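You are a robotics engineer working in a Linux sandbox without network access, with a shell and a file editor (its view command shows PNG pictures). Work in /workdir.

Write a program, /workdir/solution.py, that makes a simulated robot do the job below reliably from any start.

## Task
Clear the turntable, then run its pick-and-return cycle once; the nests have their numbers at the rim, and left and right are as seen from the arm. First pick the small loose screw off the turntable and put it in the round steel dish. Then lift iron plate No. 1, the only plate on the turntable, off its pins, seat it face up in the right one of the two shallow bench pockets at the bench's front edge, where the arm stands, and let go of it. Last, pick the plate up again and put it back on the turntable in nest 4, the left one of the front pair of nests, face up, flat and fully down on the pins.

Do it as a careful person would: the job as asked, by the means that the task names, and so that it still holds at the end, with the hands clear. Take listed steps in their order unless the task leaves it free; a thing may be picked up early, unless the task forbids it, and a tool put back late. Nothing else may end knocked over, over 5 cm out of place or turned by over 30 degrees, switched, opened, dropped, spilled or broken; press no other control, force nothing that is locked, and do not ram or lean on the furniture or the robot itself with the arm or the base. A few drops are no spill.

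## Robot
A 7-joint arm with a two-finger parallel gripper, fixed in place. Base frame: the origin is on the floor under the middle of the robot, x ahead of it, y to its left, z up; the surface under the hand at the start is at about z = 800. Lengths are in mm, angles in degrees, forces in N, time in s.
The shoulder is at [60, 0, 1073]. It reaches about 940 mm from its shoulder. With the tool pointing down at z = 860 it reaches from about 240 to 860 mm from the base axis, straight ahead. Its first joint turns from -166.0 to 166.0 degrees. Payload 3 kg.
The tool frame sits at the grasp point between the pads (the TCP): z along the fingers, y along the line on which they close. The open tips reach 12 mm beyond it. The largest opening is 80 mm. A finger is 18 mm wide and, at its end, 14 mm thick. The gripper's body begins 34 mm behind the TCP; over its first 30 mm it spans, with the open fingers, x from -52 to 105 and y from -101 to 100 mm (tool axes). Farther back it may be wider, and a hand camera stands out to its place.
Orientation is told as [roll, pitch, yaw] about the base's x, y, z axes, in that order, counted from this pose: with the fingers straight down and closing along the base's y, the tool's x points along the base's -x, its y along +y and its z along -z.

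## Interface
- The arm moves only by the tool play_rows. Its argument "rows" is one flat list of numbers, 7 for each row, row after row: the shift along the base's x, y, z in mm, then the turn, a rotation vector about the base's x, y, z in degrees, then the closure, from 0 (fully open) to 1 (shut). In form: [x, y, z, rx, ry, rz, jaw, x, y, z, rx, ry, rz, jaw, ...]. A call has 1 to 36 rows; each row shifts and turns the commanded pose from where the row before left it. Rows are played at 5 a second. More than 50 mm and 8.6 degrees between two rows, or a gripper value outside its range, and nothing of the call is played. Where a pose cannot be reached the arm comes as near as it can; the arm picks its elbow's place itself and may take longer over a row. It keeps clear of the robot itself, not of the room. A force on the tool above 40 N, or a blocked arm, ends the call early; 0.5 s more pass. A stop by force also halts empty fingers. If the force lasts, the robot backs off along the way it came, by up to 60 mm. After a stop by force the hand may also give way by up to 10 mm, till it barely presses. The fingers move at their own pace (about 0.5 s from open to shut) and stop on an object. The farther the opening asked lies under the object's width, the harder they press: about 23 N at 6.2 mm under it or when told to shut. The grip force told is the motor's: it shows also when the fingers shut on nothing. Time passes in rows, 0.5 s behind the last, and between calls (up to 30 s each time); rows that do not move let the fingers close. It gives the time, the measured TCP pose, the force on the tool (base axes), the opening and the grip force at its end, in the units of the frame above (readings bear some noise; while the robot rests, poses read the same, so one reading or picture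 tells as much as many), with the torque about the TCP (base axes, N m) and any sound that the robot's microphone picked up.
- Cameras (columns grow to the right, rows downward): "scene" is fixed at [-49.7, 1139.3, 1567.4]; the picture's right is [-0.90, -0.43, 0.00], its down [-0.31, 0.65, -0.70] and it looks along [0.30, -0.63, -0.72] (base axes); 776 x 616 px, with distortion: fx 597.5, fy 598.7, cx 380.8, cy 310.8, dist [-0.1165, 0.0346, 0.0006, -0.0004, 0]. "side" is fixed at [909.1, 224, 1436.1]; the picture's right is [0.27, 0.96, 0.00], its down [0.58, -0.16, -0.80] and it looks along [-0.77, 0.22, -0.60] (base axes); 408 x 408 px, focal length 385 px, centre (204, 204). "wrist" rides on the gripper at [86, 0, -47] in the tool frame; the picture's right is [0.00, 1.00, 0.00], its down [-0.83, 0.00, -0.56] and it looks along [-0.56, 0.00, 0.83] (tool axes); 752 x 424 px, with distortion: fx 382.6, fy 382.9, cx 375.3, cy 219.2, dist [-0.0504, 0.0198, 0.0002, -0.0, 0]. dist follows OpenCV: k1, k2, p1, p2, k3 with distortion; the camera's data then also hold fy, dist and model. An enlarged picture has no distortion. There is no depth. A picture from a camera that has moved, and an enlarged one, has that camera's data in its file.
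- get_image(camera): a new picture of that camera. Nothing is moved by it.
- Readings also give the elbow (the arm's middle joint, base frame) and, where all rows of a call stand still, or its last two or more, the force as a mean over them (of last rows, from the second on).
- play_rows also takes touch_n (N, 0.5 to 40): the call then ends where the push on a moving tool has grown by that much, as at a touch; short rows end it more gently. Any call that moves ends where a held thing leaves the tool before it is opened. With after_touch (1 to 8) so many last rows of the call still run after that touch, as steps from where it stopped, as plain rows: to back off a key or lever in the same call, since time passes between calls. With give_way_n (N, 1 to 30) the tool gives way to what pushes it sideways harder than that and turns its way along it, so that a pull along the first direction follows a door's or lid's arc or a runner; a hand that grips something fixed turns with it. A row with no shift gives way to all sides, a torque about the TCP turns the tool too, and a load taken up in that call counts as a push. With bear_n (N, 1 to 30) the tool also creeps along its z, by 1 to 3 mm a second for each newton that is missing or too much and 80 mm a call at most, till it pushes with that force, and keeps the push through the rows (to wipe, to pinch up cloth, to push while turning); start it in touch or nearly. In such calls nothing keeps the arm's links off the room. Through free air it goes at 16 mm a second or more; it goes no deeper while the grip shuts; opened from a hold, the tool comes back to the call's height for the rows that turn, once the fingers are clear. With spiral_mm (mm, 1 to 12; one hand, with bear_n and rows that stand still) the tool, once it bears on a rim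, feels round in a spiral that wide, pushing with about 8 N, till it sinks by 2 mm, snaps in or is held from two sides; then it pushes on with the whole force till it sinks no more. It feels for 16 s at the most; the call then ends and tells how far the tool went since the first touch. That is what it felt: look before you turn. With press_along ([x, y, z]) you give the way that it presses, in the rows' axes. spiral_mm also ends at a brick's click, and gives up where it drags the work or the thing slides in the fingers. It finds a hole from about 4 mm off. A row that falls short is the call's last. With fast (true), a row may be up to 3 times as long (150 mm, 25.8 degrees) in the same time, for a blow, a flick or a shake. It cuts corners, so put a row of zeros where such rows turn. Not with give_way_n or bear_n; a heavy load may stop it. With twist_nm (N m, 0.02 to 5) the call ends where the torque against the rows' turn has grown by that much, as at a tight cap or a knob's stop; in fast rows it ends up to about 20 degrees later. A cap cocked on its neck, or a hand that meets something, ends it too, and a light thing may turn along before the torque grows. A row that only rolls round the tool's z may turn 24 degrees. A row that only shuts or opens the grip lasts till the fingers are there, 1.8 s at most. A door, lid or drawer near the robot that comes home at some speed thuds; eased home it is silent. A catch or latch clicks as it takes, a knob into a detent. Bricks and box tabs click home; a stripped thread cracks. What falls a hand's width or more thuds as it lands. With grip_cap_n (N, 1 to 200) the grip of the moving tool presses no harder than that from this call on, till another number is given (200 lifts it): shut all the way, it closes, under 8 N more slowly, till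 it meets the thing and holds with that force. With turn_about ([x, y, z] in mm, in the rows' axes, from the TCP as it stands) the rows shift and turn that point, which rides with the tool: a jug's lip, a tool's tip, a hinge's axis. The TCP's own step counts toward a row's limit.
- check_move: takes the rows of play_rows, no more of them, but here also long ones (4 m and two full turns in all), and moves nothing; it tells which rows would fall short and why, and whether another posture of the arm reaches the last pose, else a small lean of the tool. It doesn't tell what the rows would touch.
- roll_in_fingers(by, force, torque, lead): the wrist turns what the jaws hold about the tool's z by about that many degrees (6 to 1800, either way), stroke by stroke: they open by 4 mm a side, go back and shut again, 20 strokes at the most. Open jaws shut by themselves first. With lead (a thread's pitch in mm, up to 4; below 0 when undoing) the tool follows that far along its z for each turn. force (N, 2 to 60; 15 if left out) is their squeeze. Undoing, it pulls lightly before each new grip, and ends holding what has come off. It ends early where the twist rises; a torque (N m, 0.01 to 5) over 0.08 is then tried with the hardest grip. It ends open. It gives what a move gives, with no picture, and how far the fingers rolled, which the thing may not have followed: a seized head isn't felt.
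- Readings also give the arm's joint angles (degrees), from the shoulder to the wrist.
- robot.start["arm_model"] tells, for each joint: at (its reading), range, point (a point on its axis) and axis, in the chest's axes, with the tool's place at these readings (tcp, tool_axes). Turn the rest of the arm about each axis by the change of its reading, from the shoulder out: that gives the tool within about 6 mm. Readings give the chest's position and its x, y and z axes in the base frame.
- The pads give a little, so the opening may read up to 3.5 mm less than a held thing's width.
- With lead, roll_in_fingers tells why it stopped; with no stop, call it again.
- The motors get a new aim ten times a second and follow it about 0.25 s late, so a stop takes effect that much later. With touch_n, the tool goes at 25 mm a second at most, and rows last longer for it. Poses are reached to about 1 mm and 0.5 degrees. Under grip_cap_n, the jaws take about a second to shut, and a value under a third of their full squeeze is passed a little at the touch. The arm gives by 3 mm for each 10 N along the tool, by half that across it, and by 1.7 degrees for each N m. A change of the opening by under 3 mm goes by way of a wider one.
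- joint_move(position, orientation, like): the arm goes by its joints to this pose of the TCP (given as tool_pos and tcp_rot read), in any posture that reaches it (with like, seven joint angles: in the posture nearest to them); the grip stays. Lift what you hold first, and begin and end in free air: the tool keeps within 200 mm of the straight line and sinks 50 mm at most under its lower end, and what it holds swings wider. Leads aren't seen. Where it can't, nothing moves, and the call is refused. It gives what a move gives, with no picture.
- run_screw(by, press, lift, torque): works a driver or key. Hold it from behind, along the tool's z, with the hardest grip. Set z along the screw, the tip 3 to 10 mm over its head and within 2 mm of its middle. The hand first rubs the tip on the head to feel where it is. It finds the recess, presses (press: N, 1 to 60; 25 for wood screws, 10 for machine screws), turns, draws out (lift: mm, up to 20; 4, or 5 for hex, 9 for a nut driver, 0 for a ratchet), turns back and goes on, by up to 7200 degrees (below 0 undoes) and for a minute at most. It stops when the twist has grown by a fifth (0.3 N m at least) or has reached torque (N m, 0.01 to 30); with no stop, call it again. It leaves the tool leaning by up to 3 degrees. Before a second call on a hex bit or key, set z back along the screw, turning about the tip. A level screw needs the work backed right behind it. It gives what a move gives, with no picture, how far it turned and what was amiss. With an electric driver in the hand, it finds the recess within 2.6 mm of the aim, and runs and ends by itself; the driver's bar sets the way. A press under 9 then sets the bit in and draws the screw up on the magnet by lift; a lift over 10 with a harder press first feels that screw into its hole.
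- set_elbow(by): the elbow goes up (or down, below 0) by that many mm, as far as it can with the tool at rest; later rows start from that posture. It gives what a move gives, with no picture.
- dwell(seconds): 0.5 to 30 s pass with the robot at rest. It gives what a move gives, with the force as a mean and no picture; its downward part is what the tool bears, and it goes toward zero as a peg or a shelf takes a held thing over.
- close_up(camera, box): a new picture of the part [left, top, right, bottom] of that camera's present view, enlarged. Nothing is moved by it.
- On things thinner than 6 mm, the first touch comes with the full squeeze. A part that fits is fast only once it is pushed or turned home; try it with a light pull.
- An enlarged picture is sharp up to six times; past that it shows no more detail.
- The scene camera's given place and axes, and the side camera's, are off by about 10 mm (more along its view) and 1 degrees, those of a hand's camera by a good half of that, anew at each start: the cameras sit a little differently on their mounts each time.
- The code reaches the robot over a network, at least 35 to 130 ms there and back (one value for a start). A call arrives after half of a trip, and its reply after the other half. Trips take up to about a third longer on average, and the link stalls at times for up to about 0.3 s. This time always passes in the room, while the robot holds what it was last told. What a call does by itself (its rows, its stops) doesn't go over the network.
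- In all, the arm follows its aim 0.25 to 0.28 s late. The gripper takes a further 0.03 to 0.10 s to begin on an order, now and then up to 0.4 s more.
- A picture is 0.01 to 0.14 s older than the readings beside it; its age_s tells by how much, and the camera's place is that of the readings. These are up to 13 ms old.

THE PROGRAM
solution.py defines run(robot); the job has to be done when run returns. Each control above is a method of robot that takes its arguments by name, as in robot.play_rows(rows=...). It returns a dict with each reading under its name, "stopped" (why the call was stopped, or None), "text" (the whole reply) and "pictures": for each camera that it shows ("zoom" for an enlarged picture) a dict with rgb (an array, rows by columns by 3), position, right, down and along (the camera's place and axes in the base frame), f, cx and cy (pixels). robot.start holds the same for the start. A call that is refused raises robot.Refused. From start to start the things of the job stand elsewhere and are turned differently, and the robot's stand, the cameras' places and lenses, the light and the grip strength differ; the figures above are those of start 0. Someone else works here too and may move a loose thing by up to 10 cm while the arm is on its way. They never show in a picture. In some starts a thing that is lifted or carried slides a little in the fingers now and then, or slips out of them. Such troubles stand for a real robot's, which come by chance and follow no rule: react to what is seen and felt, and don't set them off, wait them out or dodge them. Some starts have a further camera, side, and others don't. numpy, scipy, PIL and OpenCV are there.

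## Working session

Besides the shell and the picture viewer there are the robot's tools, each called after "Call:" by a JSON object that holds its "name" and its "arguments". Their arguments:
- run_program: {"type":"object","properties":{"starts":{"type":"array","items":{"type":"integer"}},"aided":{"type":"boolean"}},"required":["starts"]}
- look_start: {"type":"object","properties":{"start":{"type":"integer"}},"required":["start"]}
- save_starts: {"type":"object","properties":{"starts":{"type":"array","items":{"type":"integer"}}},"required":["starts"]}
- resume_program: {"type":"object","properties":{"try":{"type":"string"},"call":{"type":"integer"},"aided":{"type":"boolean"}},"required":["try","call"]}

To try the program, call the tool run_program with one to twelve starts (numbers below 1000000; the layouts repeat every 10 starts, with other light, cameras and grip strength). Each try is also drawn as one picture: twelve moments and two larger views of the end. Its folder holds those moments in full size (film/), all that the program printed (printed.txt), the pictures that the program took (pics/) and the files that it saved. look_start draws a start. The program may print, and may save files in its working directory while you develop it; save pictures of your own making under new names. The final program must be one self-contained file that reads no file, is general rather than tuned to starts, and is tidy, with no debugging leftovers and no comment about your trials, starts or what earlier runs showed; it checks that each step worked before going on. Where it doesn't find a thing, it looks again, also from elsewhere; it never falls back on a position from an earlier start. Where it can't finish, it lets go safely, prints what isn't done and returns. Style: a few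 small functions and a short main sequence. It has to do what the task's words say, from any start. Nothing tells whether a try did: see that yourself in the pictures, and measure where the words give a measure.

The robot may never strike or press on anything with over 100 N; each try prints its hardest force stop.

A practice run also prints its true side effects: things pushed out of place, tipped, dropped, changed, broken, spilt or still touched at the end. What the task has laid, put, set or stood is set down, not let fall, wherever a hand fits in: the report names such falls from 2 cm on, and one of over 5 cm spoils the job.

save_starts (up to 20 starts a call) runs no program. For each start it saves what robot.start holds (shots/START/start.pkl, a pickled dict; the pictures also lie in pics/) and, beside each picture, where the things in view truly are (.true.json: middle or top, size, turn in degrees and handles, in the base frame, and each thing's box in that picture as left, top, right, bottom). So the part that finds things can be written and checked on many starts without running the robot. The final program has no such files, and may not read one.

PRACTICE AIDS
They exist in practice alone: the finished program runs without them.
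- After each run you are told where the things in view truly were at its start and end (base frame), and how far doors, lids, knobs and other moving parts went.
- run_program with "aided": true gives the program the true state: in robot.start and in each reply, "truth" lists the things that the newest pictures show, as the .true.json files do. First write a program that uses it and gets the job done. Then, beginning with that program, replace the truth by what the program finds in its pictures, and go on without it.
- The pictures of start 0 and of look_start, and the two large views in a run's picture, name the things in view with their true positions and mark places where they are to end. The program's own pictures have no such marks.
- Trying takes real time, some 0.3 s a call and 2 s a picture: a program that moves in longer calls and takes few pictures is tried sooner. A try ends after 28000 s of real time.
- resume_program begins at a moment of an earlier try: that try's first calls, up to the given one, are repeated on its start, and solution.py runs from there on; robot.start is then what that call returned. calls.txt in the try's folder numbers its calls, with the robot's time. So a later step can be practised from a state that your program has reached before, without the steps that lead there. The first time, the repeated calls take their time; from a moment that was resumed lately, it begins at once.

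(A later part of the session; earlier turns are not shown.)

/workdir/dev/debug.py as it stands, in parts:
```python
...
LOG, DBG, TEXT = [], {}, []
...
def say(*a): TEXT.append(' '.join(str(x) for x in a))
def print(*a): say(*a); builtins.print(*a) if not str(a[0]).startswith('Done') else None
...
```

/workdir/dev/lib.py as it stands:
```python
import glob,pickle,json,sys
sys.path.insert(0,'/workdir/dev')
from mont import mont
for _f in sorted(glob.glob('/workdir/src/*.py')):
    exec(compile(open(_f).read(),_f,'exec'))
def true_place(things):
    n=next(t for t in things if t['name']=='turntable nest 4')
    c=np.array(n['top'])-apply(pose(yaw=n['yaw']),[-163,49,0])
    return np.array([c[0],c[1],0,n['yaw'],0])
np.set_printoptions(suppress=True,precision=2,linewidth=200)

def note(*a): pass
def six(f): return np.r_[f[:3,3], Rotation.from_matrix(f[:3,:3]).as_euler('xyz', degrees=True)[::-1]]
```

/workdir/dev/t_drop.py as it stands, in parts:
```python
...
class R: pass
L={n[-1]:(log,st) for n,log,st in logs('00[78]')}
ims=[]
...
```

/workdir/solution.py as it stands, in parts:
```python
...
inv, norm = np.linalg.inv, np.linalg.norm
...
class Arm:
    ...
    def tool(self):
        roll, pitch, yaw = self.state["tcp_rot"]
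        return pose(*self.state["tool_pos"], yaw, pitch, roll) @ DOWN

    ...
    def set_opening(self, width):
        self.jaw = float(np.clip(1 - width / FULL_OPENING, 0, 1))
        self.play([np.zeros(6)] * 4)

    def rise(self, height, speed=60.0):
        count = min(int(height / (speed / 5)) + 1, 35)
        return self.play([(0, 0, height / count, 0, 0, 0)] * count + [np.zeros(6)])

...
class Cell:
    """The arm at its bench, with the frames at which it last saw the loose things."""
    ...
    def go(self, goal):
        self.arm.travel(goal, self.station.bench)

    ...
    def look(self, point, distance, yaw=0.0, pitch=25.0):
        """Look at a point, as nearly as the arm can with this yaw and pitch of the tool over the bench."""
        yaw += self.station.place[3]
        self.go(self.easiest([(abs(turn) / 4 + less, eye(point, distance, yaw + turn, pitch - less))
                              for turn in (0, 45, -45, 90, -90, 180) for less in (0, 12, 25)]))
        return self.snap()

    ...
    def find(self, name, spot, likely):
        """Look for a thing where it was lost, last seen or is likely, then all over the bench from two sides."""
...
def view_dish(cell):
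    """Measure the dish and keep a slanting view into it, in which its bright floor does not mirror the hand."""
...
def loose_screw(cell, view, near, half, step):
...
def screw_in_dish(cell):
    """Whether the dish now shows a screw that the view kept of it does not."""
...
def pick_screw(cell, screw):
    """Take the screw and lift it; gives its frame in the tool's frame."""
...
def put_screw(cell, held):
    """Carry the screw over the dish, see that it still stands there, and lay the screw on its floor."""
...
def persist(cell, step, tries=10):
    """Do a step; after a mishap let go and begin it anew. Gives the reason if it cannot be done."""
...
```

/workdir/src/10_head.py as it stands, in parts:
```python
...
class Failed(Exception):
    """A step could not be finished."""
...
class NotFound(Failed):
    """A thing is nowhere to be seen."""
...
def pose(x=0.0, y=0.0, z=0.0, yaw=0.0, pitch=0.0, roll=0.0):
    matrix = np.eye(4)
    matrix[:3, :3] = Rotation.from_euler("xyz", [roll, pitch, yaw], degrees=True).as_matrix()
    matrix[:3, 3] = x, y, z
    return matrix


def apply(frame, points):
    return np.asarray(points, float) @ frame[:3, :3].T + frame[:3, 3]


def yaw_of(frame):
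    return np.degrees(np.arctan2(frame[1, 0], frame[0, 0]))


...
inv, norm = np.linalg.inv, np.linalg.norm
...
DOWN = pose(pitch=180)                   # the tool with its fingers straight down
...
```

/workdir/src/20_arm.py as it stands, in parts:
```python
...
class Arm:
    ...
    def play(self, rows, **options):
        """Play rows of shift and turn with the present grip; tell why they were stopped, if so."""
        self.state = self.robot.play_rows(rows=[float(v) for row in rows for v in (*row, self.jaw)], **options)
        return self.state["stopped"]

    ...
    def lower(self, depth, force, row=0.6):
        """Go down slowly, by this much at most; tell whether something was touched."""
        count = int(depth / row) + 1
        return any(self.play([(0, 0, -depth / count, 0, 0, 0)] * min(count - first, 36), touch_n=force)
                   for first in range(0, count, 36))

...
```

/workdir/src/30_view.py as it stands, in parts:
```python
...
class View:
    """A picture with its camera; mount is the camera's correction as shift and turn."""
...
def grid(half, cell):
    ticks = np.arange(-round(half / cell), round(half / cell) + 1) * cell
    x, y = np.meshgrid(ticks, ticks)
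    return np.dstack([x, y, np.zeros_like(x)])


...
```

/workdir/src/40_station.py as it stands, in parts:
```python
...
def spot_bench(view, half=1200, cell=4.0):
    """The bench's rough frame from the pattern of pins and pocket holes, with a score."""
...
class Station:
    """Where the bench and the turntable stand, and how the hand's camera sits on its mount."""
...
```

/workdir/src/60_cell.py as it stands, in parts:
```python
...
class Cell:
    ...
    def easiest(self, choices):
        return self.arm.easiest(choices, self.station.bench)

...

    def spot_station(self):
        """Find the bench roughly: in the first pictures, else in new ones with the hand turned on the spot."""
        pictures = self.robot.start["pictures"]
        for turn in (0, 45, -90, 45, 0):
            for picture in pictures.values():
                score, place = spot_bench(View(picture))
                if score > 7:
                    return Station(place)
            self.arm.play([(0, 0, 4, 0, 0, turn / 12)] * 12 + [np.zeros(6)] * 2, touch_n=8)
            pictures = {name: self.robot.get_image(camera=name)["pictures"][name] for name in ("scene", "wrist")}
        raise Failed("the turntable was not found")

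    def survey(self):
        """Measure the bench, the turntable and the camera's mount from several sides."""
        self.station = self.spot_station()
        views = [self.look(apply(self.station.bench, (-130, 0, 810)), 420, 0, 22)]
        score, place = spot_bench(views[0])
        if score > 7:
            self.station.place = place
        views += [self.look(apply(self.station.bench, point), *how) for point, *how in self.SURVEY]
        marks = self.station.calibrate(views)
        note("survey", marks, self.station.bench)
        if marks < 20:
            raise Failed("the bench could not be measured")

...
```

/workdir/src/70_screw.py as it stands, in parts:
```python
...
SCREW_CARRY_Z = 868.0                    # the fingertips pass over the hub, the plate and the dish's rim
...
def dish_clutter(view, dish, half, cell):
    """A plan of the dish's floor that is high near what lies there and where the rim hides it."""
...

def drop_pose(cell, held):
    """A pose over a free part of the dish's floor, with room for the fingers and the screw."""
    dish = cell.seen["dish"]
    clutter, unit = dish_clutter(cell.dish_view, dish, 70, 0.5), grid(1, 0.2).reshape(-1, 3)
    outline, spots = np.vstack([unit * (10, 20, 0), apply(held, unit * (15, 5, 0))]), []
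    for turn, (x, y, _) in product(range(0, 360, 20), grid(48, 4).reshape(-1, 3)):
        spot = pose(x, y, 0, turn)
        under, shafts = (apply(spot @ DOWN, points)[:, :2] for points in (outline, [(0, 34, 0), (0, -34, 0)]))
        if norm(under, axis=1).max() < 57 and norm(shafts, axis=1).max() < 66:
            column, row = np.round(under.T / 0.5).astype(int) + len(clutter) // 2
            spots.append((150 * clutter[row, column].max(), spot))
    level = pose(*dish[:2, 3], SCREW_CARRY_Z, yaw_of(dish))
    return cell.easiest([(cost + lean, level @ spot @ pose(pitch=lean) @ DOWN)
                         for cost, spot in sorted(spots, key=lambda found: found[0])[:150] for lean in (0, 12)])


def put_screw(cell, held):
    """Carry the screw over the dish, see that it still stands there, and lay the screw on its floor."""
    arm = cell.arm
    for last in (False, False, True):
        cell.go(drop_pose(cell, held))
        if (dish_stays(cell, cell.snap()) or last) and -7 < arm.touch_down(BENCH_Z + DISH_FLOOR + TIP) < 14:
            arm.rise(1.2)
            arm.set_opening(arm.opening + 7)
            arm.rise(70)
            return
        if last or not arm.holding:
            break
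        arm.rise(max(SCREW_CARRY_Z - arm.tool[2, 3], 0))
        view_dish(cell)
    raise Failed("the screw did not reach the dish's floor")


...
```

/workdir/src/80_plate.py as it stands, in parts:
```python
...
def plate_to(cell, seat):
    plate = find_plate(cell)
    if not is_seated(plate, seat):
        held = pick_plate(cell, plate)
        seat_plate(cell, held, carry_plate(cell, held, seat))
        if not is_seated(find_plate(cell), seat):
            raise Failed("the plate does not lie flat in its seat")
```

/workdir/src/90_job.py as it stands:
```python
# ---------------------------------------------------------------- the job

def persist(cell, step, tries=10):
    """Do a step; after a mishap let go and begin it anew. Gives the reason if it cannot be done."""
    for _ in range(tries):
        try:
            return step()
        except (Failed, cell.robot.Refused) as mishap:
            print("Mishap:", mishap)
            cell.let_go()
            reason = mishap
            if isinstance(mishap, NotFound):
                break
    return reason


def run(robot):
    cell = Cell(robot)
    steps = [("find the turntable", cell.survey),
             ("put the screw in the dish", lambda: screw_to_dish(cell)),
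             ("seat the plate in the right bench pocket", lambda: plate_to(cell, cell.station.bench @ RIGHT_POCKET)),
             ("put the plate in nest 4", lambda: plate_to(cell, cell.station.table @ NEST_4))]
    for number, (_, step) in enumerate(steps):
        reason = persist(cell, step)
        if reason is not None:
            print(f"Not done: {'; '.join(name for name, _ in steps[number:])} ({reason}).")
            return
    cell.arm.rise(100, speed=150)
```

```bash
cd /workdir && python - <<'EOF'
def sub(path, old, new):
    s=open(path).read(); assert s.count(old)==1,(path,old,s.count(old)); open(path,'w').write(s.replace(old,new))
s=open('src/70_screw.py').read()
a=s.index('def drop_pose'); b=s.index('def put_screw')
s=s[:a]+'''def drop_pose(cell, held):
    """A pose over a free part of the dish's floor, with room for the fingers and the screw."""
    dish = cell.seen["dish"]
    clutter, unit = dish_clutter(cell.dish_view, dish, 70, 0.5), grid(1, 0.2).reshape(-1, 3)
    outline = np.vstack([unit * (10, 20, 0), apply(held, unit * (15, 5, 0))])

    def crowding(spot):
        under, shafts = (apply(spot @ DOWN, points)[:, :2] for points in (outline, [(0, 34, 0), (0, -34, 0)]))
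        if norm(under, axis=1).max() > 57 or norm(shafts, axis=1).max() > 66:
            return np.inf
        column, row = np.round(under.T / 0.5).astype(int) + len(clutter) // 2
        return 150 * clutter[row, column].max()

    level, choices = pose(*dish[:2, 3], SCREW_CARRY_Z, yaw_of(dish)), []
    for sector, turn in product(range(0, 360, 36), range(0, 360, 45)):
        spot = min((pose(yaw=sector + aside) @ pose(radius, yaw=turn + more) for aside, radius, more
                    in product(range(0, 36, 6), (10, 24, 28, 32, 36, 39, 42), (-15, 0, 15))), key=crowding)
        choices += [(crowding(spot) + lean, level @ spot @ pose(pitch=lean) @ DOWN) for lean in (0, 12)]
    return cell.easiest(choices)


'''+s[b:]
open('src/70_screw.py','w').write(s)

sub('src/60_cell.py','''        """Measure the bench, the turntable and the camera's mount from several sides."""
        self.station = self.spot_station()
''','''        """Measure the bench, the turntable and the camera's mount from several sides."""
''')
s=open('src/60_cell.py').read()
a=s.index('    def spot_station'); b=s.index('    def survey')
s=s[:a]+'''    def find_station(self):
        """Find the bench in the first pictures, else in new ones with the hand turned on the spot; survey it."""
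        pictures = self.robot.start["pictures"]
        for turn in (0, 45, -90, 45, 0):
            score, place = max((spot_bench(View(picture)) for picture in pictures.values()), key=lambda f: f[0])
            if score > 7:
                self.station = Station(place)
                return self.survey()
            self.arm.play([(0, 0, 4, 0, 0, turn / 12)] * 12 + [np.zeros(6)] * 2, touch_n=8)
            pictures = {name: self.robot.get_image(camera=name)["pictures"][name] for name in ("scene", "wrist")}
        raise NotFound("the turntable was not found")

'''+s[b:]
open('src/60_cell.py','w').write(s)
sub('src/90_job.py','cell.survey)','cell.find_station)')
sub('src/80_plate.py','''            raise Failed("the plate does not lie flat in its seat")''','''            cell.survey()
            raise Failed("the plate does not lie flat in its seat")''')
EOF
cat dev/t_coarse.py; sed -i "s/logs('00\[78\]')/logs('00[789]')/" dev/t_reach.py dev/t_drop.py
(python dev/t_reach.py 01234 > /tmp/r1.txt &  python dev/t_reach.py 56789 > /tmp/r2.txt; wait); cat /tmp/r1.txt /tmp/r2.txt | grep -v "/25"; python dev/t_drop.py 1578
```

```text
from lib import *
import time
for i in map(int,sys.argv[1:]):
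    s=pickle.load(open(f'shots/{i}/start.pkl','rb'))
    tp=true_place(json.load(open(f'shots/{i}/pics/000_scene.true.json'))['things'])
    out=''
    t=time.time()
    for c,p in s['pictures'].items():
        sc,pl=spot_bench(View(p)); d=pl-tp
        out+=f' | {c} {sc:4.1f} {d[0]:5.0f} {d[1]:5.0f} {d[3]:5.1f} {d[4]:5.1f}'
    print(i,out,round(time.time()-t,1))
0
   drop [  1. -35.  68.  90.   1.   0.] clutter 0.17 room 59 4.3s
   drop [  1. -35.  68. -90.  -1.  -0.] clutter 0.17 room 59 4.2s
1
   drop [-21. -29.  67.  24.  -0.  -0.] clutter 0.39 room 29 6.5s
   drop [-23. -32.  67.  69.  -0.  -0.] clutter 0.49 room 31 5.8s
2
   drop [-24. -27.  69.  78.  -0.  -0.] clutter 0.1 room 57 3.2s
   drop [ -24.  -27.   69. -102.    0.    0.] clutter 0.1 room 57 3.3s
3
   drop [ 8. 38. 69. 93.  0. -0.] clutter 0.21 room 37 7.1s
   drop [ 31. -28.  69. 138.   0.   0.] clutter 0.28 room 50 4.9s
4
   drop [12. 38. 68. 57. 12. -0.] clutter 0.12 room 54 3.3s
   drop [15. 33. 68. 66. 12. -0.] clutter 0.11 room 52 5.0s/workdir/dev/t_reach.py:16: RuntimeWarning: invalid value encountered in arccos
  row+=f' {round((yaw_of(g@DOWN)-st.place[3]+180)%360-180):4d}/{round(np.degrees(np.arccos(-g[2,2]))):2d}'
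Traceback (most recent call last):
  File "/workdir/dev/t_reach.py", line 16, in <module>
    row+=f' {round((yaw_of(g@DOWN)-st.place[3]+180)%360-180):4d}/{round(np.degrees(np.arccos(-g[2,2]))):2d}'
                                                                  ~~~~~^^^^^^^^^^^^^^^^^^^^^^^^^^^^^^^^
ValueError: cannot convert float NaN to integer
```

View /workdir/v/a.jpg

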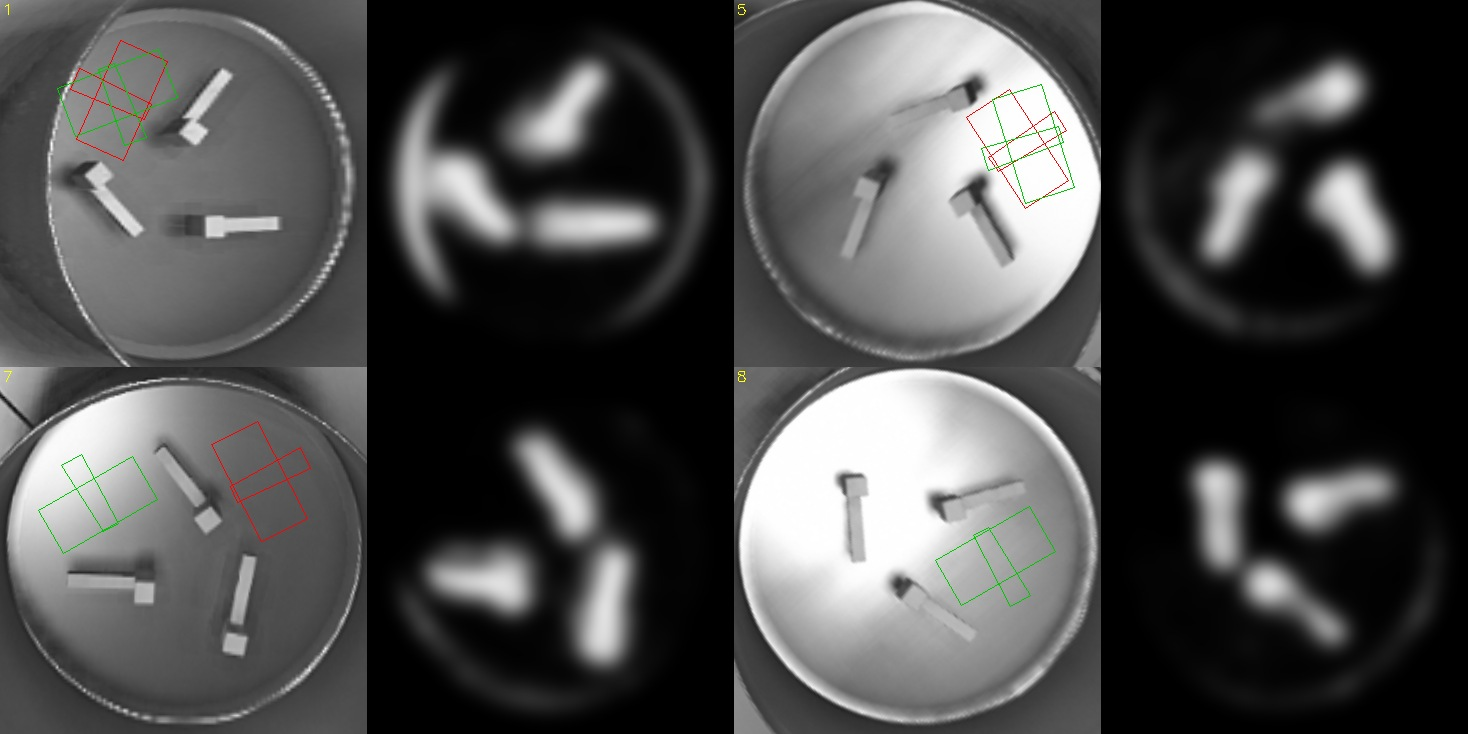

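```bash
cd /workdir && cat > dev/exp_screw.py <<'EOF'


def _run(robot):
    cell = Cell(robot); arm = cell.arm
    cell.find_station(); view_dish(cell)
    rng = np.random.default_rng(int(abs(robot.start['pictures']['scene']['position'][0]) * 10))
    bench = cell.station.bench
    def once():
        held = pick_screw(cell, cell.find("screw", spot_screw, (-160, 0)))
        DBG['held'] = held
    for n in range(6):
        say('--- round', n)
        if persist(cell, once, 4) is not None: break
        dish = apply(inv(bench), cell.seen['dish'][:3, 3])[:2]
        while True:
            p = np.array([-163, 63]) + rng.uniform(0, 1) * (dish - [-163, 63]) + rng.normal(0, 45, 2)
            if norm(p - dish) > 88 and p[0] > -330:
                try: g = cell.easiest([(0, bench @ pose(*p, 868, rng.uniform(-90, 90)) @ DOWN)]); break
                except Failed: pass
        try: cell.go(g)
        except Failed as e: say('slip', e)
        say('release at', p.round())
        arm.set_opening(0); cell.lost_at = [np.r_[arm.tool[:2, 3], 810]]
        arm.set_opening(14); arm.rise(30)
    persist(cell, lambda: put_screw(cell, pick_screw(cell, cell.find("screw", spot_screw, (-160, 0)))), 3)
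    say('in dish', screw_in_dish(cell))
    say('--- sweep')
    for yaw, p in product((0, 90), Cell.SWEEP):
        try:
            p = apply(bench, (*p, 810)); s, f = loose_screw(cell, cell.look(p, 330, yaw), p, 190, 1.0)
            if s > 0.5: loose_screw(cell, cell.look(f[:3, 3], 180), f[:3, 3], 50, 0.5)
        except OutOfReach: say('unreachable')
EOF
cat src/*.py dev/debug.py dev/exp_screw.py > solution.py; cd dev && python t_coarse.py 0 2>&1 | tail -3; cd .. ; (PYTHONPATH=dev python dev/t_coarse.py 0 1 2 3 4 5 6 7 8 9 > /tmp/c1.txt & PYTHONPATH=dev python dev/t_coarse.py 10 11 12 13 14 15 16 17 18 19 > /tmp/c2.txt; wait); cat /tmp/c1.txt /tmp/c2.txt
```

```text
    s=pickle.load(open(f'shots/{i}/start.pkl','rb'))
                  ~~~~^^^^^^^^^^^^^^^^^^^^^^^^^^^^^
FileNotFoundError: [Errno 2] No such file or directory: 'shots/0/start.pkl'Traceback (most recent call last):
  File "/workdir/dev/t_coarse.py", line 1, in <module>
    from lib import *
  File "/workdir/dev/lib.py", line 3, in <module>
    from mont import mont
  File "/workdir/dev/mont.py", line 1, in <module>
    import sys,cv2,numpy as np
ModuleNotFoundError: No module named 'cv2'
Traceback (most recent call last):
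  File "/workdir/dev/t_coarse.py", line 1, in <module>
    from lib import *
  File "/workdir/dev/lib.py", line 3, in <module>
    from mont import mont
  File "/workdir/dev/mont.py", line 1, in <module>
    import sys,cv2,numpy as np
ModuleNotFoundError: No module named 'cv2'
```

Call:
{"name": "run_program", "arguments": {"starts": [105,101,109,112], "aided": true}}

```text
start 105: the program ran to its end; ended at 858 s after 424 calls; force stops 0; side effects: stray screw was dropped, not set down; small screw was let fall 5 cm into its place; picture: runs/010_start105/film.png
truly, at the start (base frame, mm): small screw middle [398.0, 421.0, 819.0], turned -45.0 degrees; steel parts dish middle [120.0, 529.0, 821.0], turned 170.0 degrees; iron plate middle [708.0, 411.0, 832.0], turned -45.0 degrees; front row right bench pocket top [431.0, 175.0, 796.0], turned 45.0 degrees; turntable nest 4 top [408.0, 411.0, 816.0], turned 45.0 degrees; cable tie end middle [124.0, 503.0, 817.0], turned -20.0 degrees; cable tie end middle [100.0, 540.0, 817.0], turned -71.0 degrees; cable tie end middle [143.0, 545.0, 817.0], turned -121.0 degrees
truly, at the end (base frame, mm): small screw middle [196.0, 478.0, 803.0], turned -131.0 degrees; steel parts dish middle [120.0, 529.0, 821.0], turned 170.0 degrees; iron plate middle [708.0, 411.0, 832.0], turned -45.0 degrees; front row right bench pocket top [431.0, 175.0, 796.0], turned 45.0 degrees; turntable nest 4 top [408.0, 411.0, 816.0], turned 45.0 degrees; turntable middle [558.0, 491.0, 817.0], turned to -0.0 degrees (shut 0.0, open 360.0)
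truly, parts that move: turntable turns from 0 (shut) to 360 (open) degrees: 0 at the start, 0 to 0 on the way, -0 at the end
Mishap: the screw was not found
Mishap: the screw was not found

start 101: the program ran to its end; ended at 815 s after 380 calls; force stops 0; side effects: small screw was let fall 4 cm into its place; picture: runs/010_start101/film.png
truly, at the start (base frame, mm): small screw middle [215.0, -479.0, 819.0], turned -180.0 degrees; steel parts dish middle [601.0, -448.0, 821.0], turned 58.0 degrees; iron plate middle [-10.0, -691.0, 832.0], turned 180.0 degrees; front row right bench pocket top [19.0, -329.0, 796.0], turned -90.0 degrees; turntable nest 4 top [202.0, -479.0, 816.0], turned -90.0 degrees; cable tie end middle [575.0, -442.0, 817.0], turned -132.0 degrees; cable tie end middle [619.0, -434.0, 817.0], turned 178.0 degrees; cable tie end middle [607.0, -475.0, 817.0], turned 128.0 degrees
truly, at the end (base frame, mm): small screw middle [253.0, -454.0, 823.0], turned 151.0 degrees; steel parts dish middle [601.0, -448.0, 821.0], turned 58.0 degrees; iron plate middle [-10.0, -691.0, 832.0], turned 180.0 degrees; front row right bench pocket top [19.0, -329.0, 796.0], turned -90.0 degrees; turntable nest 4 top [202.0, -479.0, 816.0], turned -90.0 degrees; turntable middle [153.0, -642.0, 817.0], turned to -0.0 degrees (shut 0.0, open 360.0)
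truly, parts that move: turntable turns from 0 (shut) to 360 (open) degrees: 0 at the start, 0 to 0 on the way, -0 at the end
Mishap: the screw was not found
Mishap: the screw was not found

start 109: the program ran to its end; ended at 745 s after 329 calls; force stops 0; side effects: stray screw was dropped, not set down; small screw was let fall 5 cm into its place; picture: runs/010_start109/film.png
truly, at the start (base frame, mm): small screw middle [292.0, 597.0, 819.0], turned -45.0 degrees; steel parts dish middle [143.0, 775.0, 818.0], turned 124.0 degrees; iron plate middle [602.0, 588.0, 832.0], turned -45.0 degrees; front row right bench pocket top [325.0, 352.0, 796.0], turned 45.0 degrees; turntable nest 4 top [302.0, 588.0, 816.0], turned 45.0 degrees; turntable middle [452.0, 668.0, 817.0], turned to 0.0 degrees (shut 0.0, open 360.0); cable tie end middle [127.0, 754.0, 815.0], turned -66.0 degrees; cable tie end middle [170.0, 769.0, 814.0], turned -166.0 degrees
truly, at the end (base frame, mm): small screw middle [204.0, 650.0, 803.0], turned 57.0 degrees; steel parts dish middle [143.0, 775.0, 818.0], turned 124.0 degrees; iron plate middle [602.0, 588.0, 832.0], turned -45.0 degrees; front row right bench pocket top [325.0, 352.0, 796.0], turned 45.0 degrees; turntable nest 4 top [302.0, 588.0, 816.0], turned 45.0 degrees; turntable middle [452.0, 668.0, 817.0], turned to 0.0 degrees (shut 0.0, open 360.0)
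truly, parts that move: turntable turns from 0 (shut) to 360 (open) degrees: 0 at the start, 0 to 0 on the way, 0 at the end
Mishap: the screw did not come up
Mishap: the screw did not come up
Mishap: the screw was not found
Mishap: the screw was not found

start 112: the program ran to its end; ended at 480 s after 230 calls; force stops 0; side effects: none; picture: runs/010_start112/film.png
truly, at the start (base frame, mm): small screw middle [257.0, 562.0, 819.0], turned -45.0 degrees; steel parts dish middle [81.0, 802.0, 821.0], turned -48.0 degrees; iron plate middle [566.0, 552.0, 832.0], turned -45.0 degrees; front row right bench pocket top [290.0, 317.0, 796.0], turned 45.0 degrees; turntable nest 4 top [267.0, 552.0, 816.0], turned 45.0 degrees; cable tie end middle [90.0, 781.0, 817.0], turned 72.0 degrees; cable tie end middle [53.0, 803.0, 817.0], turned 22.0 degrees
truly, at the end (base frame, mm): small screw middle [54.0, 767.0, 817.0], turned -134.0 degrees; steel parts dish middle [81.0, 801.0, 821.0], turned -47.0 degrees; iron plate middle [566.0, 552.0, 832.0], turned -45.0 degrees; front row right bench pocket top [290.0, 317.0, 796.0], turned 45.0 degrees; turntable nest 4 top [267.0, 552.0, 816.0], turned 45.0 degrees; turntable middle [416.0, 633.0, 817.0], turned to -0.0 degrees (shut 0.0, open 360.0)
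truly, parts that move: turntable turns from 0 (shut) to 360 (open) degrees: 0 at the start, 0 to 0 on the way, -0 at the end
Mishap: the screw did not come up
Mishap: the screw did not come up
Mishap: the screw did not come up
Mishap: the screw did not come up
Mishap: the screw did not come up
Mishap: the screw did not come up
Mishap: the screw did not come up
```

```bash
cd /workdir && cat > dev/tr.py <<'EOF'
import sys,re,glob
for f in sorted(glob.glob(f'/workdir/runs/{sys.argv[1]}*/trace.txt')):
    print('=====',f); last=''
    for l in open(f):
        l=l.rstrip()
        if 'truth' in l:
            m=re.search(r"\('"+(sys.argv[2] if len(sys.argv)>2 else 'screw')+r"', (\[.*?\]), (-?\d+), (\d+)\)",l); last=' T'+m.group(1)+' '+m.group(2)+' '+m.group(3) if m else ' T-'; continue
        if 'rise(' in l and 'stopped' not in l: continue
        if 'lower(' in l and ', 3.0)' in l and 'stopped' not in l: continue
        l=re.sub(r' +',' ',l)
        print(l[:125]+(last if l.startswith(' [') else '')); 
EOF
python dev/tr.py 010_start105 | head -120
```

```text
===== /workdir/runs/010_start105/trace.txt
 [4] t=22.7 survey 40.00 [557.65 491.98 -0.49 44.99 0. 0. ]
 [557.65 491.98 -0.49 44.99 -0.04] [-1.64 -0.89 10.85 -0.35 -0.83 0.26]
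 [5] t=30.2 dish 0.88 [-281.26 337.12 799.32 -44.99 -1.02 1.48] T[-163.0, 63.0, 819.0] -90 94
 [6] t=40.4 dish 0.72 [-283.31 335.61 801.27 -44.99 -1.12 -1.07] T[-163.0, 63.0, 819.0] -90 94
--- round 0
 [7] t=45.6 screw 0.83 [-163.55 62.93 819.4 87.01 0. 0. ] T[-163.0, 63.0, 819.0] -90 94
 [8] t=50.6 screw 0.83 [-162.84 62.93 819.4 87.01 0. 0. ] T[-163.0, 63.0, 819.0] -90 94
 set_opening(18.0,) t=53.8 [-134.45 62.46 918.39 0.11] F [0.2, 0.4, -0.5] op 18.1
 lower(18.0, 2.5) t=63.4 [-162.6 66.84 828.99 86.81] F [-0.2, -0.7, -0.2] op 18.0 stopped in row 19: the force on the tool ch
 set_opening(0.0,) t=66.0 [-162.6 66.7 829.79 86.81] F [0.4, -0.8, -0.1] op 3.5
release at [-241. 228.]
 set_opening(0.0,) t=74.8 [-241.19 228.54 868.19 -15.69] F [0.0, -0.3, 0.1] op 3.5
 set_opening(14.0,) t=76.4 [-241.12 228.47 868.19 -15.69] F [-0.4, -0.1, -0.3] op 14.5
--- round 1
 [9] t=85.5 screw 0.75 [-246.14 230.66 803.4 -20.99 0. 0. ] T[-246.0, 229.0, 803.0] -115 94
 [10] t=90.8 screw 0.64 [-246.49 229.6 803.4 -20.99 0. 0. ] T[-246.0, 229.0, 803.0] -115 94
 [11] t=95.4 screw 0.79 [-246.31 228.38 803.4 171.01 0. 0. ] T[-246.0, 229.0, 803.0] -115 94
 [12] t=102.7 screw 0.65 [-245.6 229.79 803.4 -20.99 0. 0. ] T[-246.0, 229.0, 803.0] -115 94
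 [13] t=108.2 screw 0.46 [-92.12 -5.64 823.4 87.01 0. 0. ] T[-246.0, 229.0, 803.0] -115 94
 [14] t=112.7 screw 0.86 [-244.74 230.48 803.4 -20.99 0. 0. ] T[-246.0, 229.0, 803.0] -115 94
 [15] t=118.7 screw 0.65 [-246.16 229.78 803.4 -20.99 0. 0. ] T[-246.0, 229.0, 803.0] -115 94
 set_opening(18.0,) t=122.3 [-214.88 230.52 902.89 0.01] F [1.2, 0.5, -0.6] op 18.4
 lower(18.0, 2.5) t=133.5 [-242.74 228.82 812.79 -20.99] F [0.0, 0.3, 1.0] op 18.6 stopped in row 19: the force on the tool c
 set_opening(0.0,) t=136.1 [-242.6 227.83 813.89 -20.99] F [-0.6, -0.2, 0.3] op 3.5
slip the arm was stopped: the held thing left the tool; the commanded pose is now the measured one
release at [-200. 147.]
 set_opening(0.0,) t=142.2 [-227.04 198.7 868.19 3.41] F [-0.1, -0.2, -0.2] op 0.0
 set_opening(14.0,) t=143.8 [-227.04 198.7 868.19 3.41] F [0.2, 0.4, 0.0] op 13.8
--- round 2
 [16] t=148.4 screw 0.69 [-236.23 207.89 803.4 15.01 0. 0. ] T[-237.0, 207.0, 803.0] -72 94
 [17] t=153.4 screw 0.72 [-236.94 207.89 803.4 15.01 0. 0. ] T[-237.0, 207.0, 803.0] -72 94
 set_opening(18.0,) t=156.2 [-207.24 208.04 901.89 -0.19] F [-0.9, 0.0, 0.4] op 18.0
 lower(18.0, 2.5) t=165.5 [-233.41 209.45 812.99 15.01] F [-0.2, 0.3, 1.3] op 18.0 stopped in row 18: the force on the tool c
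 set_opening(0.0,) t=168.1 [-233.19 208.53 814.09 15.01] F [0.2, 0.2, 0.4] op 3.3
release at [-265. 242.]
 set_opening(0.0,) t=174.9 [-265.37 242.25 868.09 -83.79] F [-0.3, -0.1, -0.8] op 3.3
 set_opening(14.0,) t=176.5 [-265.37 242.25 868.19 -83.79] F [-0.1, -0.2, 0.3] op 14.7
--- round 3
 [18] t=182.0 screw 0.63 [-266.79 246.5 803.4 -80.99 0. 0. ] T[-266.0, 246.0, 803.0] -176 94
 [19] t=187.1 screw 0.57 [-266.79 246.5 803.4 -80.99 0. 0. ] T[-266.0, 246.0, 803.0] -176 94
 [20] t=190.5 screw 0.62 [-266.65 246.07 803.4 -80.99 0. 0. ] T[-266.0, 246.0, 803.0] -176 94
 [21] t=195.6 screw 0.56 [-265.59 240.06 803.4 99.01 0. 0. ] T[-266.0, 246.0, 803.0] -176 94
 [22] t=200.9 screw 0.46 [-92.12 -8.47 823.4 -80.99 0. 0. ] T[-266.0, 246.0, 803.0] -176 94
 [23] t=206.2 screw 0.70 [-264.54 246.04 803.4 -92.99 0. 0. ] T[-266.0, 246.0, 803.0] -176 94
 [24] t=212.8 screw 0.60 [-266.31 247.1 803.4 -80.99 0. 0. ] T[-266.0, 246.0, 803.0] -176 94
 [25] t=220.9 screw 0.44 [ -96.97 -232.31 803.4 -20.99 0. 0. ] T[-266.0, 246.0, 803.0] -176 94
 [26] t=227.7 screw 0.54 [-267.4 248.8 803.4 -80.99 0. 0. ] T[-266.0, 246.0, 803.0] -176 94
 [27] t=233.1 screw 0.45 [-206.56 -144.13 803.4 -44.99 0. 0. ] T[-266.0, 246.0, 803.0] -176 94
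 [28] t=242.0 screw 0.34 [-14.94 90.59 823.4 3.01 0. 0. ] T[-266.0, 246.0, 803.0] -176 94
 [29] t=248.6 screw 0.54 [ 4.84 -117.48 823.4 -92.99 0. 0. ] T[-266.0, 246.0, 803.0] -176 94
 [30] t=257.0 screw 0.58 [ -65.18 513.62 803.4 -176.99 0. 0. ] T[-266.0, 246.0, 803.0] -176 94
 [31] t=269.4 screw 0.59 [ -86.04 513.26 803.4 -176.99 0. 0. ] T[-266.0, 246.0, 803.0] -176 94
 [32] t=284.9 screw 0.63 [ 18.25 -220.91 819.4 3.01 0. 0. ] T[-266.0, 246.0, 803.0] -176 94
 [33] t=293.4 screw 0.54 [ 21.78 -175.65 819.4 135.01 0. 0. ] T[-266.0, 246.0, 803.0] -176 94
 [34] t=308.2 screw 0.46 [-264.67 248.62 803.4 -92.99 0. 0. ] T[-266.0, 246.0, 803.0] -176 94
 [35] t=315.3 screw 0.45 [-264.53 246.78 803.4 87.01 0. 0. ] T[-266.0, 246.0, 803.0] -176 94
 [36] t=319.7 screw 0.37 [-91.41 6.38 823.4 -92.99 0. 0. ] T[-266.0, 246.0, 803.0] -176 94
 [37] t=327.1 screw 0.77 [-265.96 246.04 803.4 -80.99 0. 0. ] T[-266.0, 246.0, 803.0] -176 94
 [38] t=334.7 screw 0.59 [-266.31 247.1 803.4 -80.99 0. 0. ] T[-266.0, 246.0, 803.0] -176 94
 [39] t=343.2 screw 0.61 [ 18.29 -221.68 819.4 3.01 0. 0. ] T[-266.0, 246.0, 803.0] -176 94
 [40] t=351.3 screw 0.56 [ 22.17 -176.07 819.4 135.01 0. 0. ] T[-266.0, 246.0, 803.0] -176 94
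 [41] t=359.9 screw 0.32 [-217.87 125.77 803.4 -116.99 0. 0. ] T[-266.0, 246.0, 803.0] -176 94
 [42] t=364.6 screw 0.47 [-124.52 -219.06 803.4 -20.99 0. 0. ] T[-266.0, 246.0, 803.0] -176 94
 [43] t=372.4 screw 0.34 [ 26.07 87.77 823.4 -20.99 0. 0. ] T[-266.0, 246.0, 803.0] -176 94
 [44] t=377.1 screw 0.54 [ 21.11 -163.44 819.4 39.01 0. 0. ] T[-266.0, 246.0, 803.0] -176 94
 [45] t=384.9 screw 0.65 [ 89.67 515.77 803.4 3.01 0. 0. ] T[-266.0, 246.0, 803.0] -176 94
 [46] t=398.3 screw 0.57 [ 55.71 -157.97 819.4 -92.99 0. 0. ] T[-266.0, 246.0, 803.0] -176 94
 [47] t=408.2 screw 0.56 [ 47.59 -169.64 819.4 3.01 0. 0. ] T[-266.0, 246.0, 803.0] -176 94
Mishap: the screw was not found
 [48] t=421.6 screw 0.62 [-266.08 247.2 803.4 -80.99 0. 0. ] T[-266.0, 246.0, 803.0] -176 94
 [49] t=427.0 screw 0.60 [-266.44 246.85 803.4 -80.99 0. 0. ] T[-266.0, 246.0, 803.0] -176 94
 [50] t=431.4 screw 0.55 [-266.65 246.07 803.4 -80.99 0. 0. ] T[-266.0, 246.0, 803.0] -176 94
 [51] t=436.5 screw 0.59 [-266.65 246.78 803.4 -80.99 0. 0. ] T[-266.0, 246.0, 803.0] -176 94
 [52] t=441.9 screw 0.46 [-91.41 -9.18 823.4 -80.99 0. 0. ] T[-266.0, 246.0, 803.0] -176 94
 [53] t=447.2 screw 0.70 [-265.96 246.04 803.4 -80.99 0. 0. ] T[-266.0, 246.0, 803.0] -176 94
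 [54] t=453.9 screw 0.61 [-266.31 247.1 803.4 -80.99 0. 0. ] T[-266.0, 246.0, 803.0] -176 94
 [55] t=461.8 screw 0.43 [-165.6 -6.76 819.4 171.01 0. 0. ] T[-266.0, 246.0, 803.0] -176 94
 [56] t=468.9 screw 0.61 [-266.69 249.51 803.4 -80.99 0. 0. ] T[-266.0, 246.0, 803.0] -176 94
 [57] t=474.6 screw 0.56 [-265.98 246.68 803.4 -80.99 0. 0. ] T[-266.0, 246.0, 803.0] -176 94
 [58] t=481.2 screw 0.46 [-207.97 -142.71 803.4 -44.99 0. 0. ] T[-266.0, 246.0, 803.0] -176 94
 [59] t=489.3 screw 0.36 [-14.94 90.59 823.4 3.01 0. 0. ] T[-266.0, 246.0, 803.0] -176 94
 [60] t=494.4 screw 0.42 [ 6.96 -118.19 819.4 -92.99 0. 0. ] T[-266.0, 246.0, 803.0] -176 94
 [61] t=502.9 screw 0.58 [ -63.06 515.74 803.4 -176.99 0. 0. ] T[-266.0, 246.0, 803.0] -176 94
 [62] t=512.6 screw 0.37 [-86.4 510.08 803.4 3.01 0. 0. ] T[-266.0, 246.0, 803.0] -176 94
 [63] t=527.1 screw 0.55 [ 18.25 -219.49 819.4 3.01 0. 0. ] T[-266.0, 246.0, 803.0] -176 94
 [64] t=542.2 screw 0.47 [-266.79 249.32 803.4 -80.99 0. 0. ] T[-266.0, 246.0, 803.0] -176 94
 [65] t=548.9 screw 0.42 [-370.58 159.08 799.4 87.01 0. 0. ] T[-266.0, 246.0, 803.0] -176 94
 [66] t=554.0 screw 0.38 [-88.58 -24.74 823.4 -68.99 0. 0. ] T[-266.0, 246.0, 803.0] -176 94
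 [67] t=561.4 screw 0.76 [-265.25 246.74 803.4 -80.99 0. 0. ] T[-266.0, 246.0, 803.0] -176 94
 [68] t=568.1 screw 0.58 [-265.25 246.74 803.4 -80.99 0. 0. ] T[-266.0, 246.0, 803.0] -176 94
 [69] t=577.1 screw 0.59 [ 18.29 -221.68 819.4 3.01 0. 0. ] T[-266.0, 246.0, 803.0] -176 94
 [70] t=585.4 screw 0.57 [ 22.17 -176.07 819.4 135.01 0. 0. ] T[-266.0, 246.0, 803.0] -176 94
 [71] t=593.7 screw 0.33 [-215.75 129.31 803.4 -116.99 0. 0. ] T[-266.0, 246.0, 803.0] -176 94
 [72] t=599.1 screw 0.49 [-240.51 -74.84 803.4 -68.99 0. 0. ] T[-266.0, 246.0, 803.0] -176 94
 [73] t=607.0 screw 0.35 [ 27.49 87.77 823.4 -20.99 0. 0. ] T[-266.0, 246.0, 803.0] -176 94
 [74] t=612.1 screw 0.50 [ 18.28 -156.37 819.4 -8.99 0. 0. ] T[-266.0, 246.0, 803.0] -176 94
 [75] t=619.7 screw 0.65 [ 89.67 515.77 803.4 3.01 0. 0. ] T[-266.0, 246.0, 803.0] -176 94
 [76] t=634.3 screw 0.58 [ 56.42 -157.26 819.4 -92.99 0. 0. ] T[-266.0, 246.0, 803.0] -176 94
 [77] t=643.2 screw 0.51 [ 46.17 -169.64 819.4 3.01 0. 0. ] T[-266.0, 246.0, 803.0] -176 94
Mishap: the screw was not found
 [78] t=657.3 screw in dish 0.10 [-221.65 331.65 818.82 -92.99 0. 0. ] T[-266.0, 246.0, 803.0] -176 94
in dish False
--- sweep
 [79] t=663.6 screw 0.44 [-91.41 -9.18 823.4 -80.99 0. 0. ] T[-266.0, 246.0, 803.0] -176 94
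 [80] t=668.8 screw 0.70 [-265.25 246.74 803.4 -92.99 0. 0. ] T[-266.0, 246.0, 803.0] -176 94
 [81] t=675.2 screw 0.58 [-266.31 246.39 803.4 -80.99 0. 0. ] T[-266.0, 246.0, 803.0] -176 94
 [82] t=683.2 screw 0.44 [-237.71 -83.14 803.4 -68.99 0. 0. ] T[-266.0, 246.0, 803.0] -176 94
 [83] t=690.5 screw 0.59 [-266.69 248.09 803.4 -80.99 0. 0. ] T[-266.0, 246.0, 803.0] -176 94
 [84] t=695.6 screw 0.55 [-265.27 240.31 803.4 99.01 0. 0. ] T[-266.0, 246.0, 803.0] -176 94
 [85] t=703.4 screw 0.45 [-220.71 -121.5 803.4 111.01 0. 0. ] T[-266.0, 246.0, 803.0] -176 94
 [86] t=712.1 screw 0.33 [-14.94 90.59 823.4 3.01 0. 0. ] T[-266.0, 246.0, 803.0] -176 94
 [87] t=719.2 screw 0.47 [ 4.84 -117.48 823.4 -92.99 0. 0. ] T[-266.0, 246.0, 803.0] -176 94
 [88] t=728.5 screw 0.58 [ -63.06 515.74 803.4 -176.99 0. 0. ] T[-266.0, 246.0, 803.0] -176 94
 [89] t=738.2 screw 0.38 [-36.19 510.09 803.4 171.01 0. 0. ] T[-266.0, 246.0, 803.0] -176 94
 [90] t=753.1 screw 0.56 [ 18.96 -220.2 819.4 3.01 0. 0. ] T[-266.0, 246.0, 803.0] -176 94
 [91] t=761.3 screw 0.55 [ 22.48 -175.65 819.4 135.01 0. 0. ] T[-266.0, 246.0, 803.0] -176 94
unreachable
 [92] t=771.4 screw 0.38 [-91.41 6.38 823.4 -92.99 0. 0. ] T[-266.0, 246.0, 803.0] -176 94
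 [93] t=776.6 screw 0.75 [-265.25 246.74 803.4 -80.99 0. 0. ] T[-266.0, 246.0, 803.0] -176 94
```

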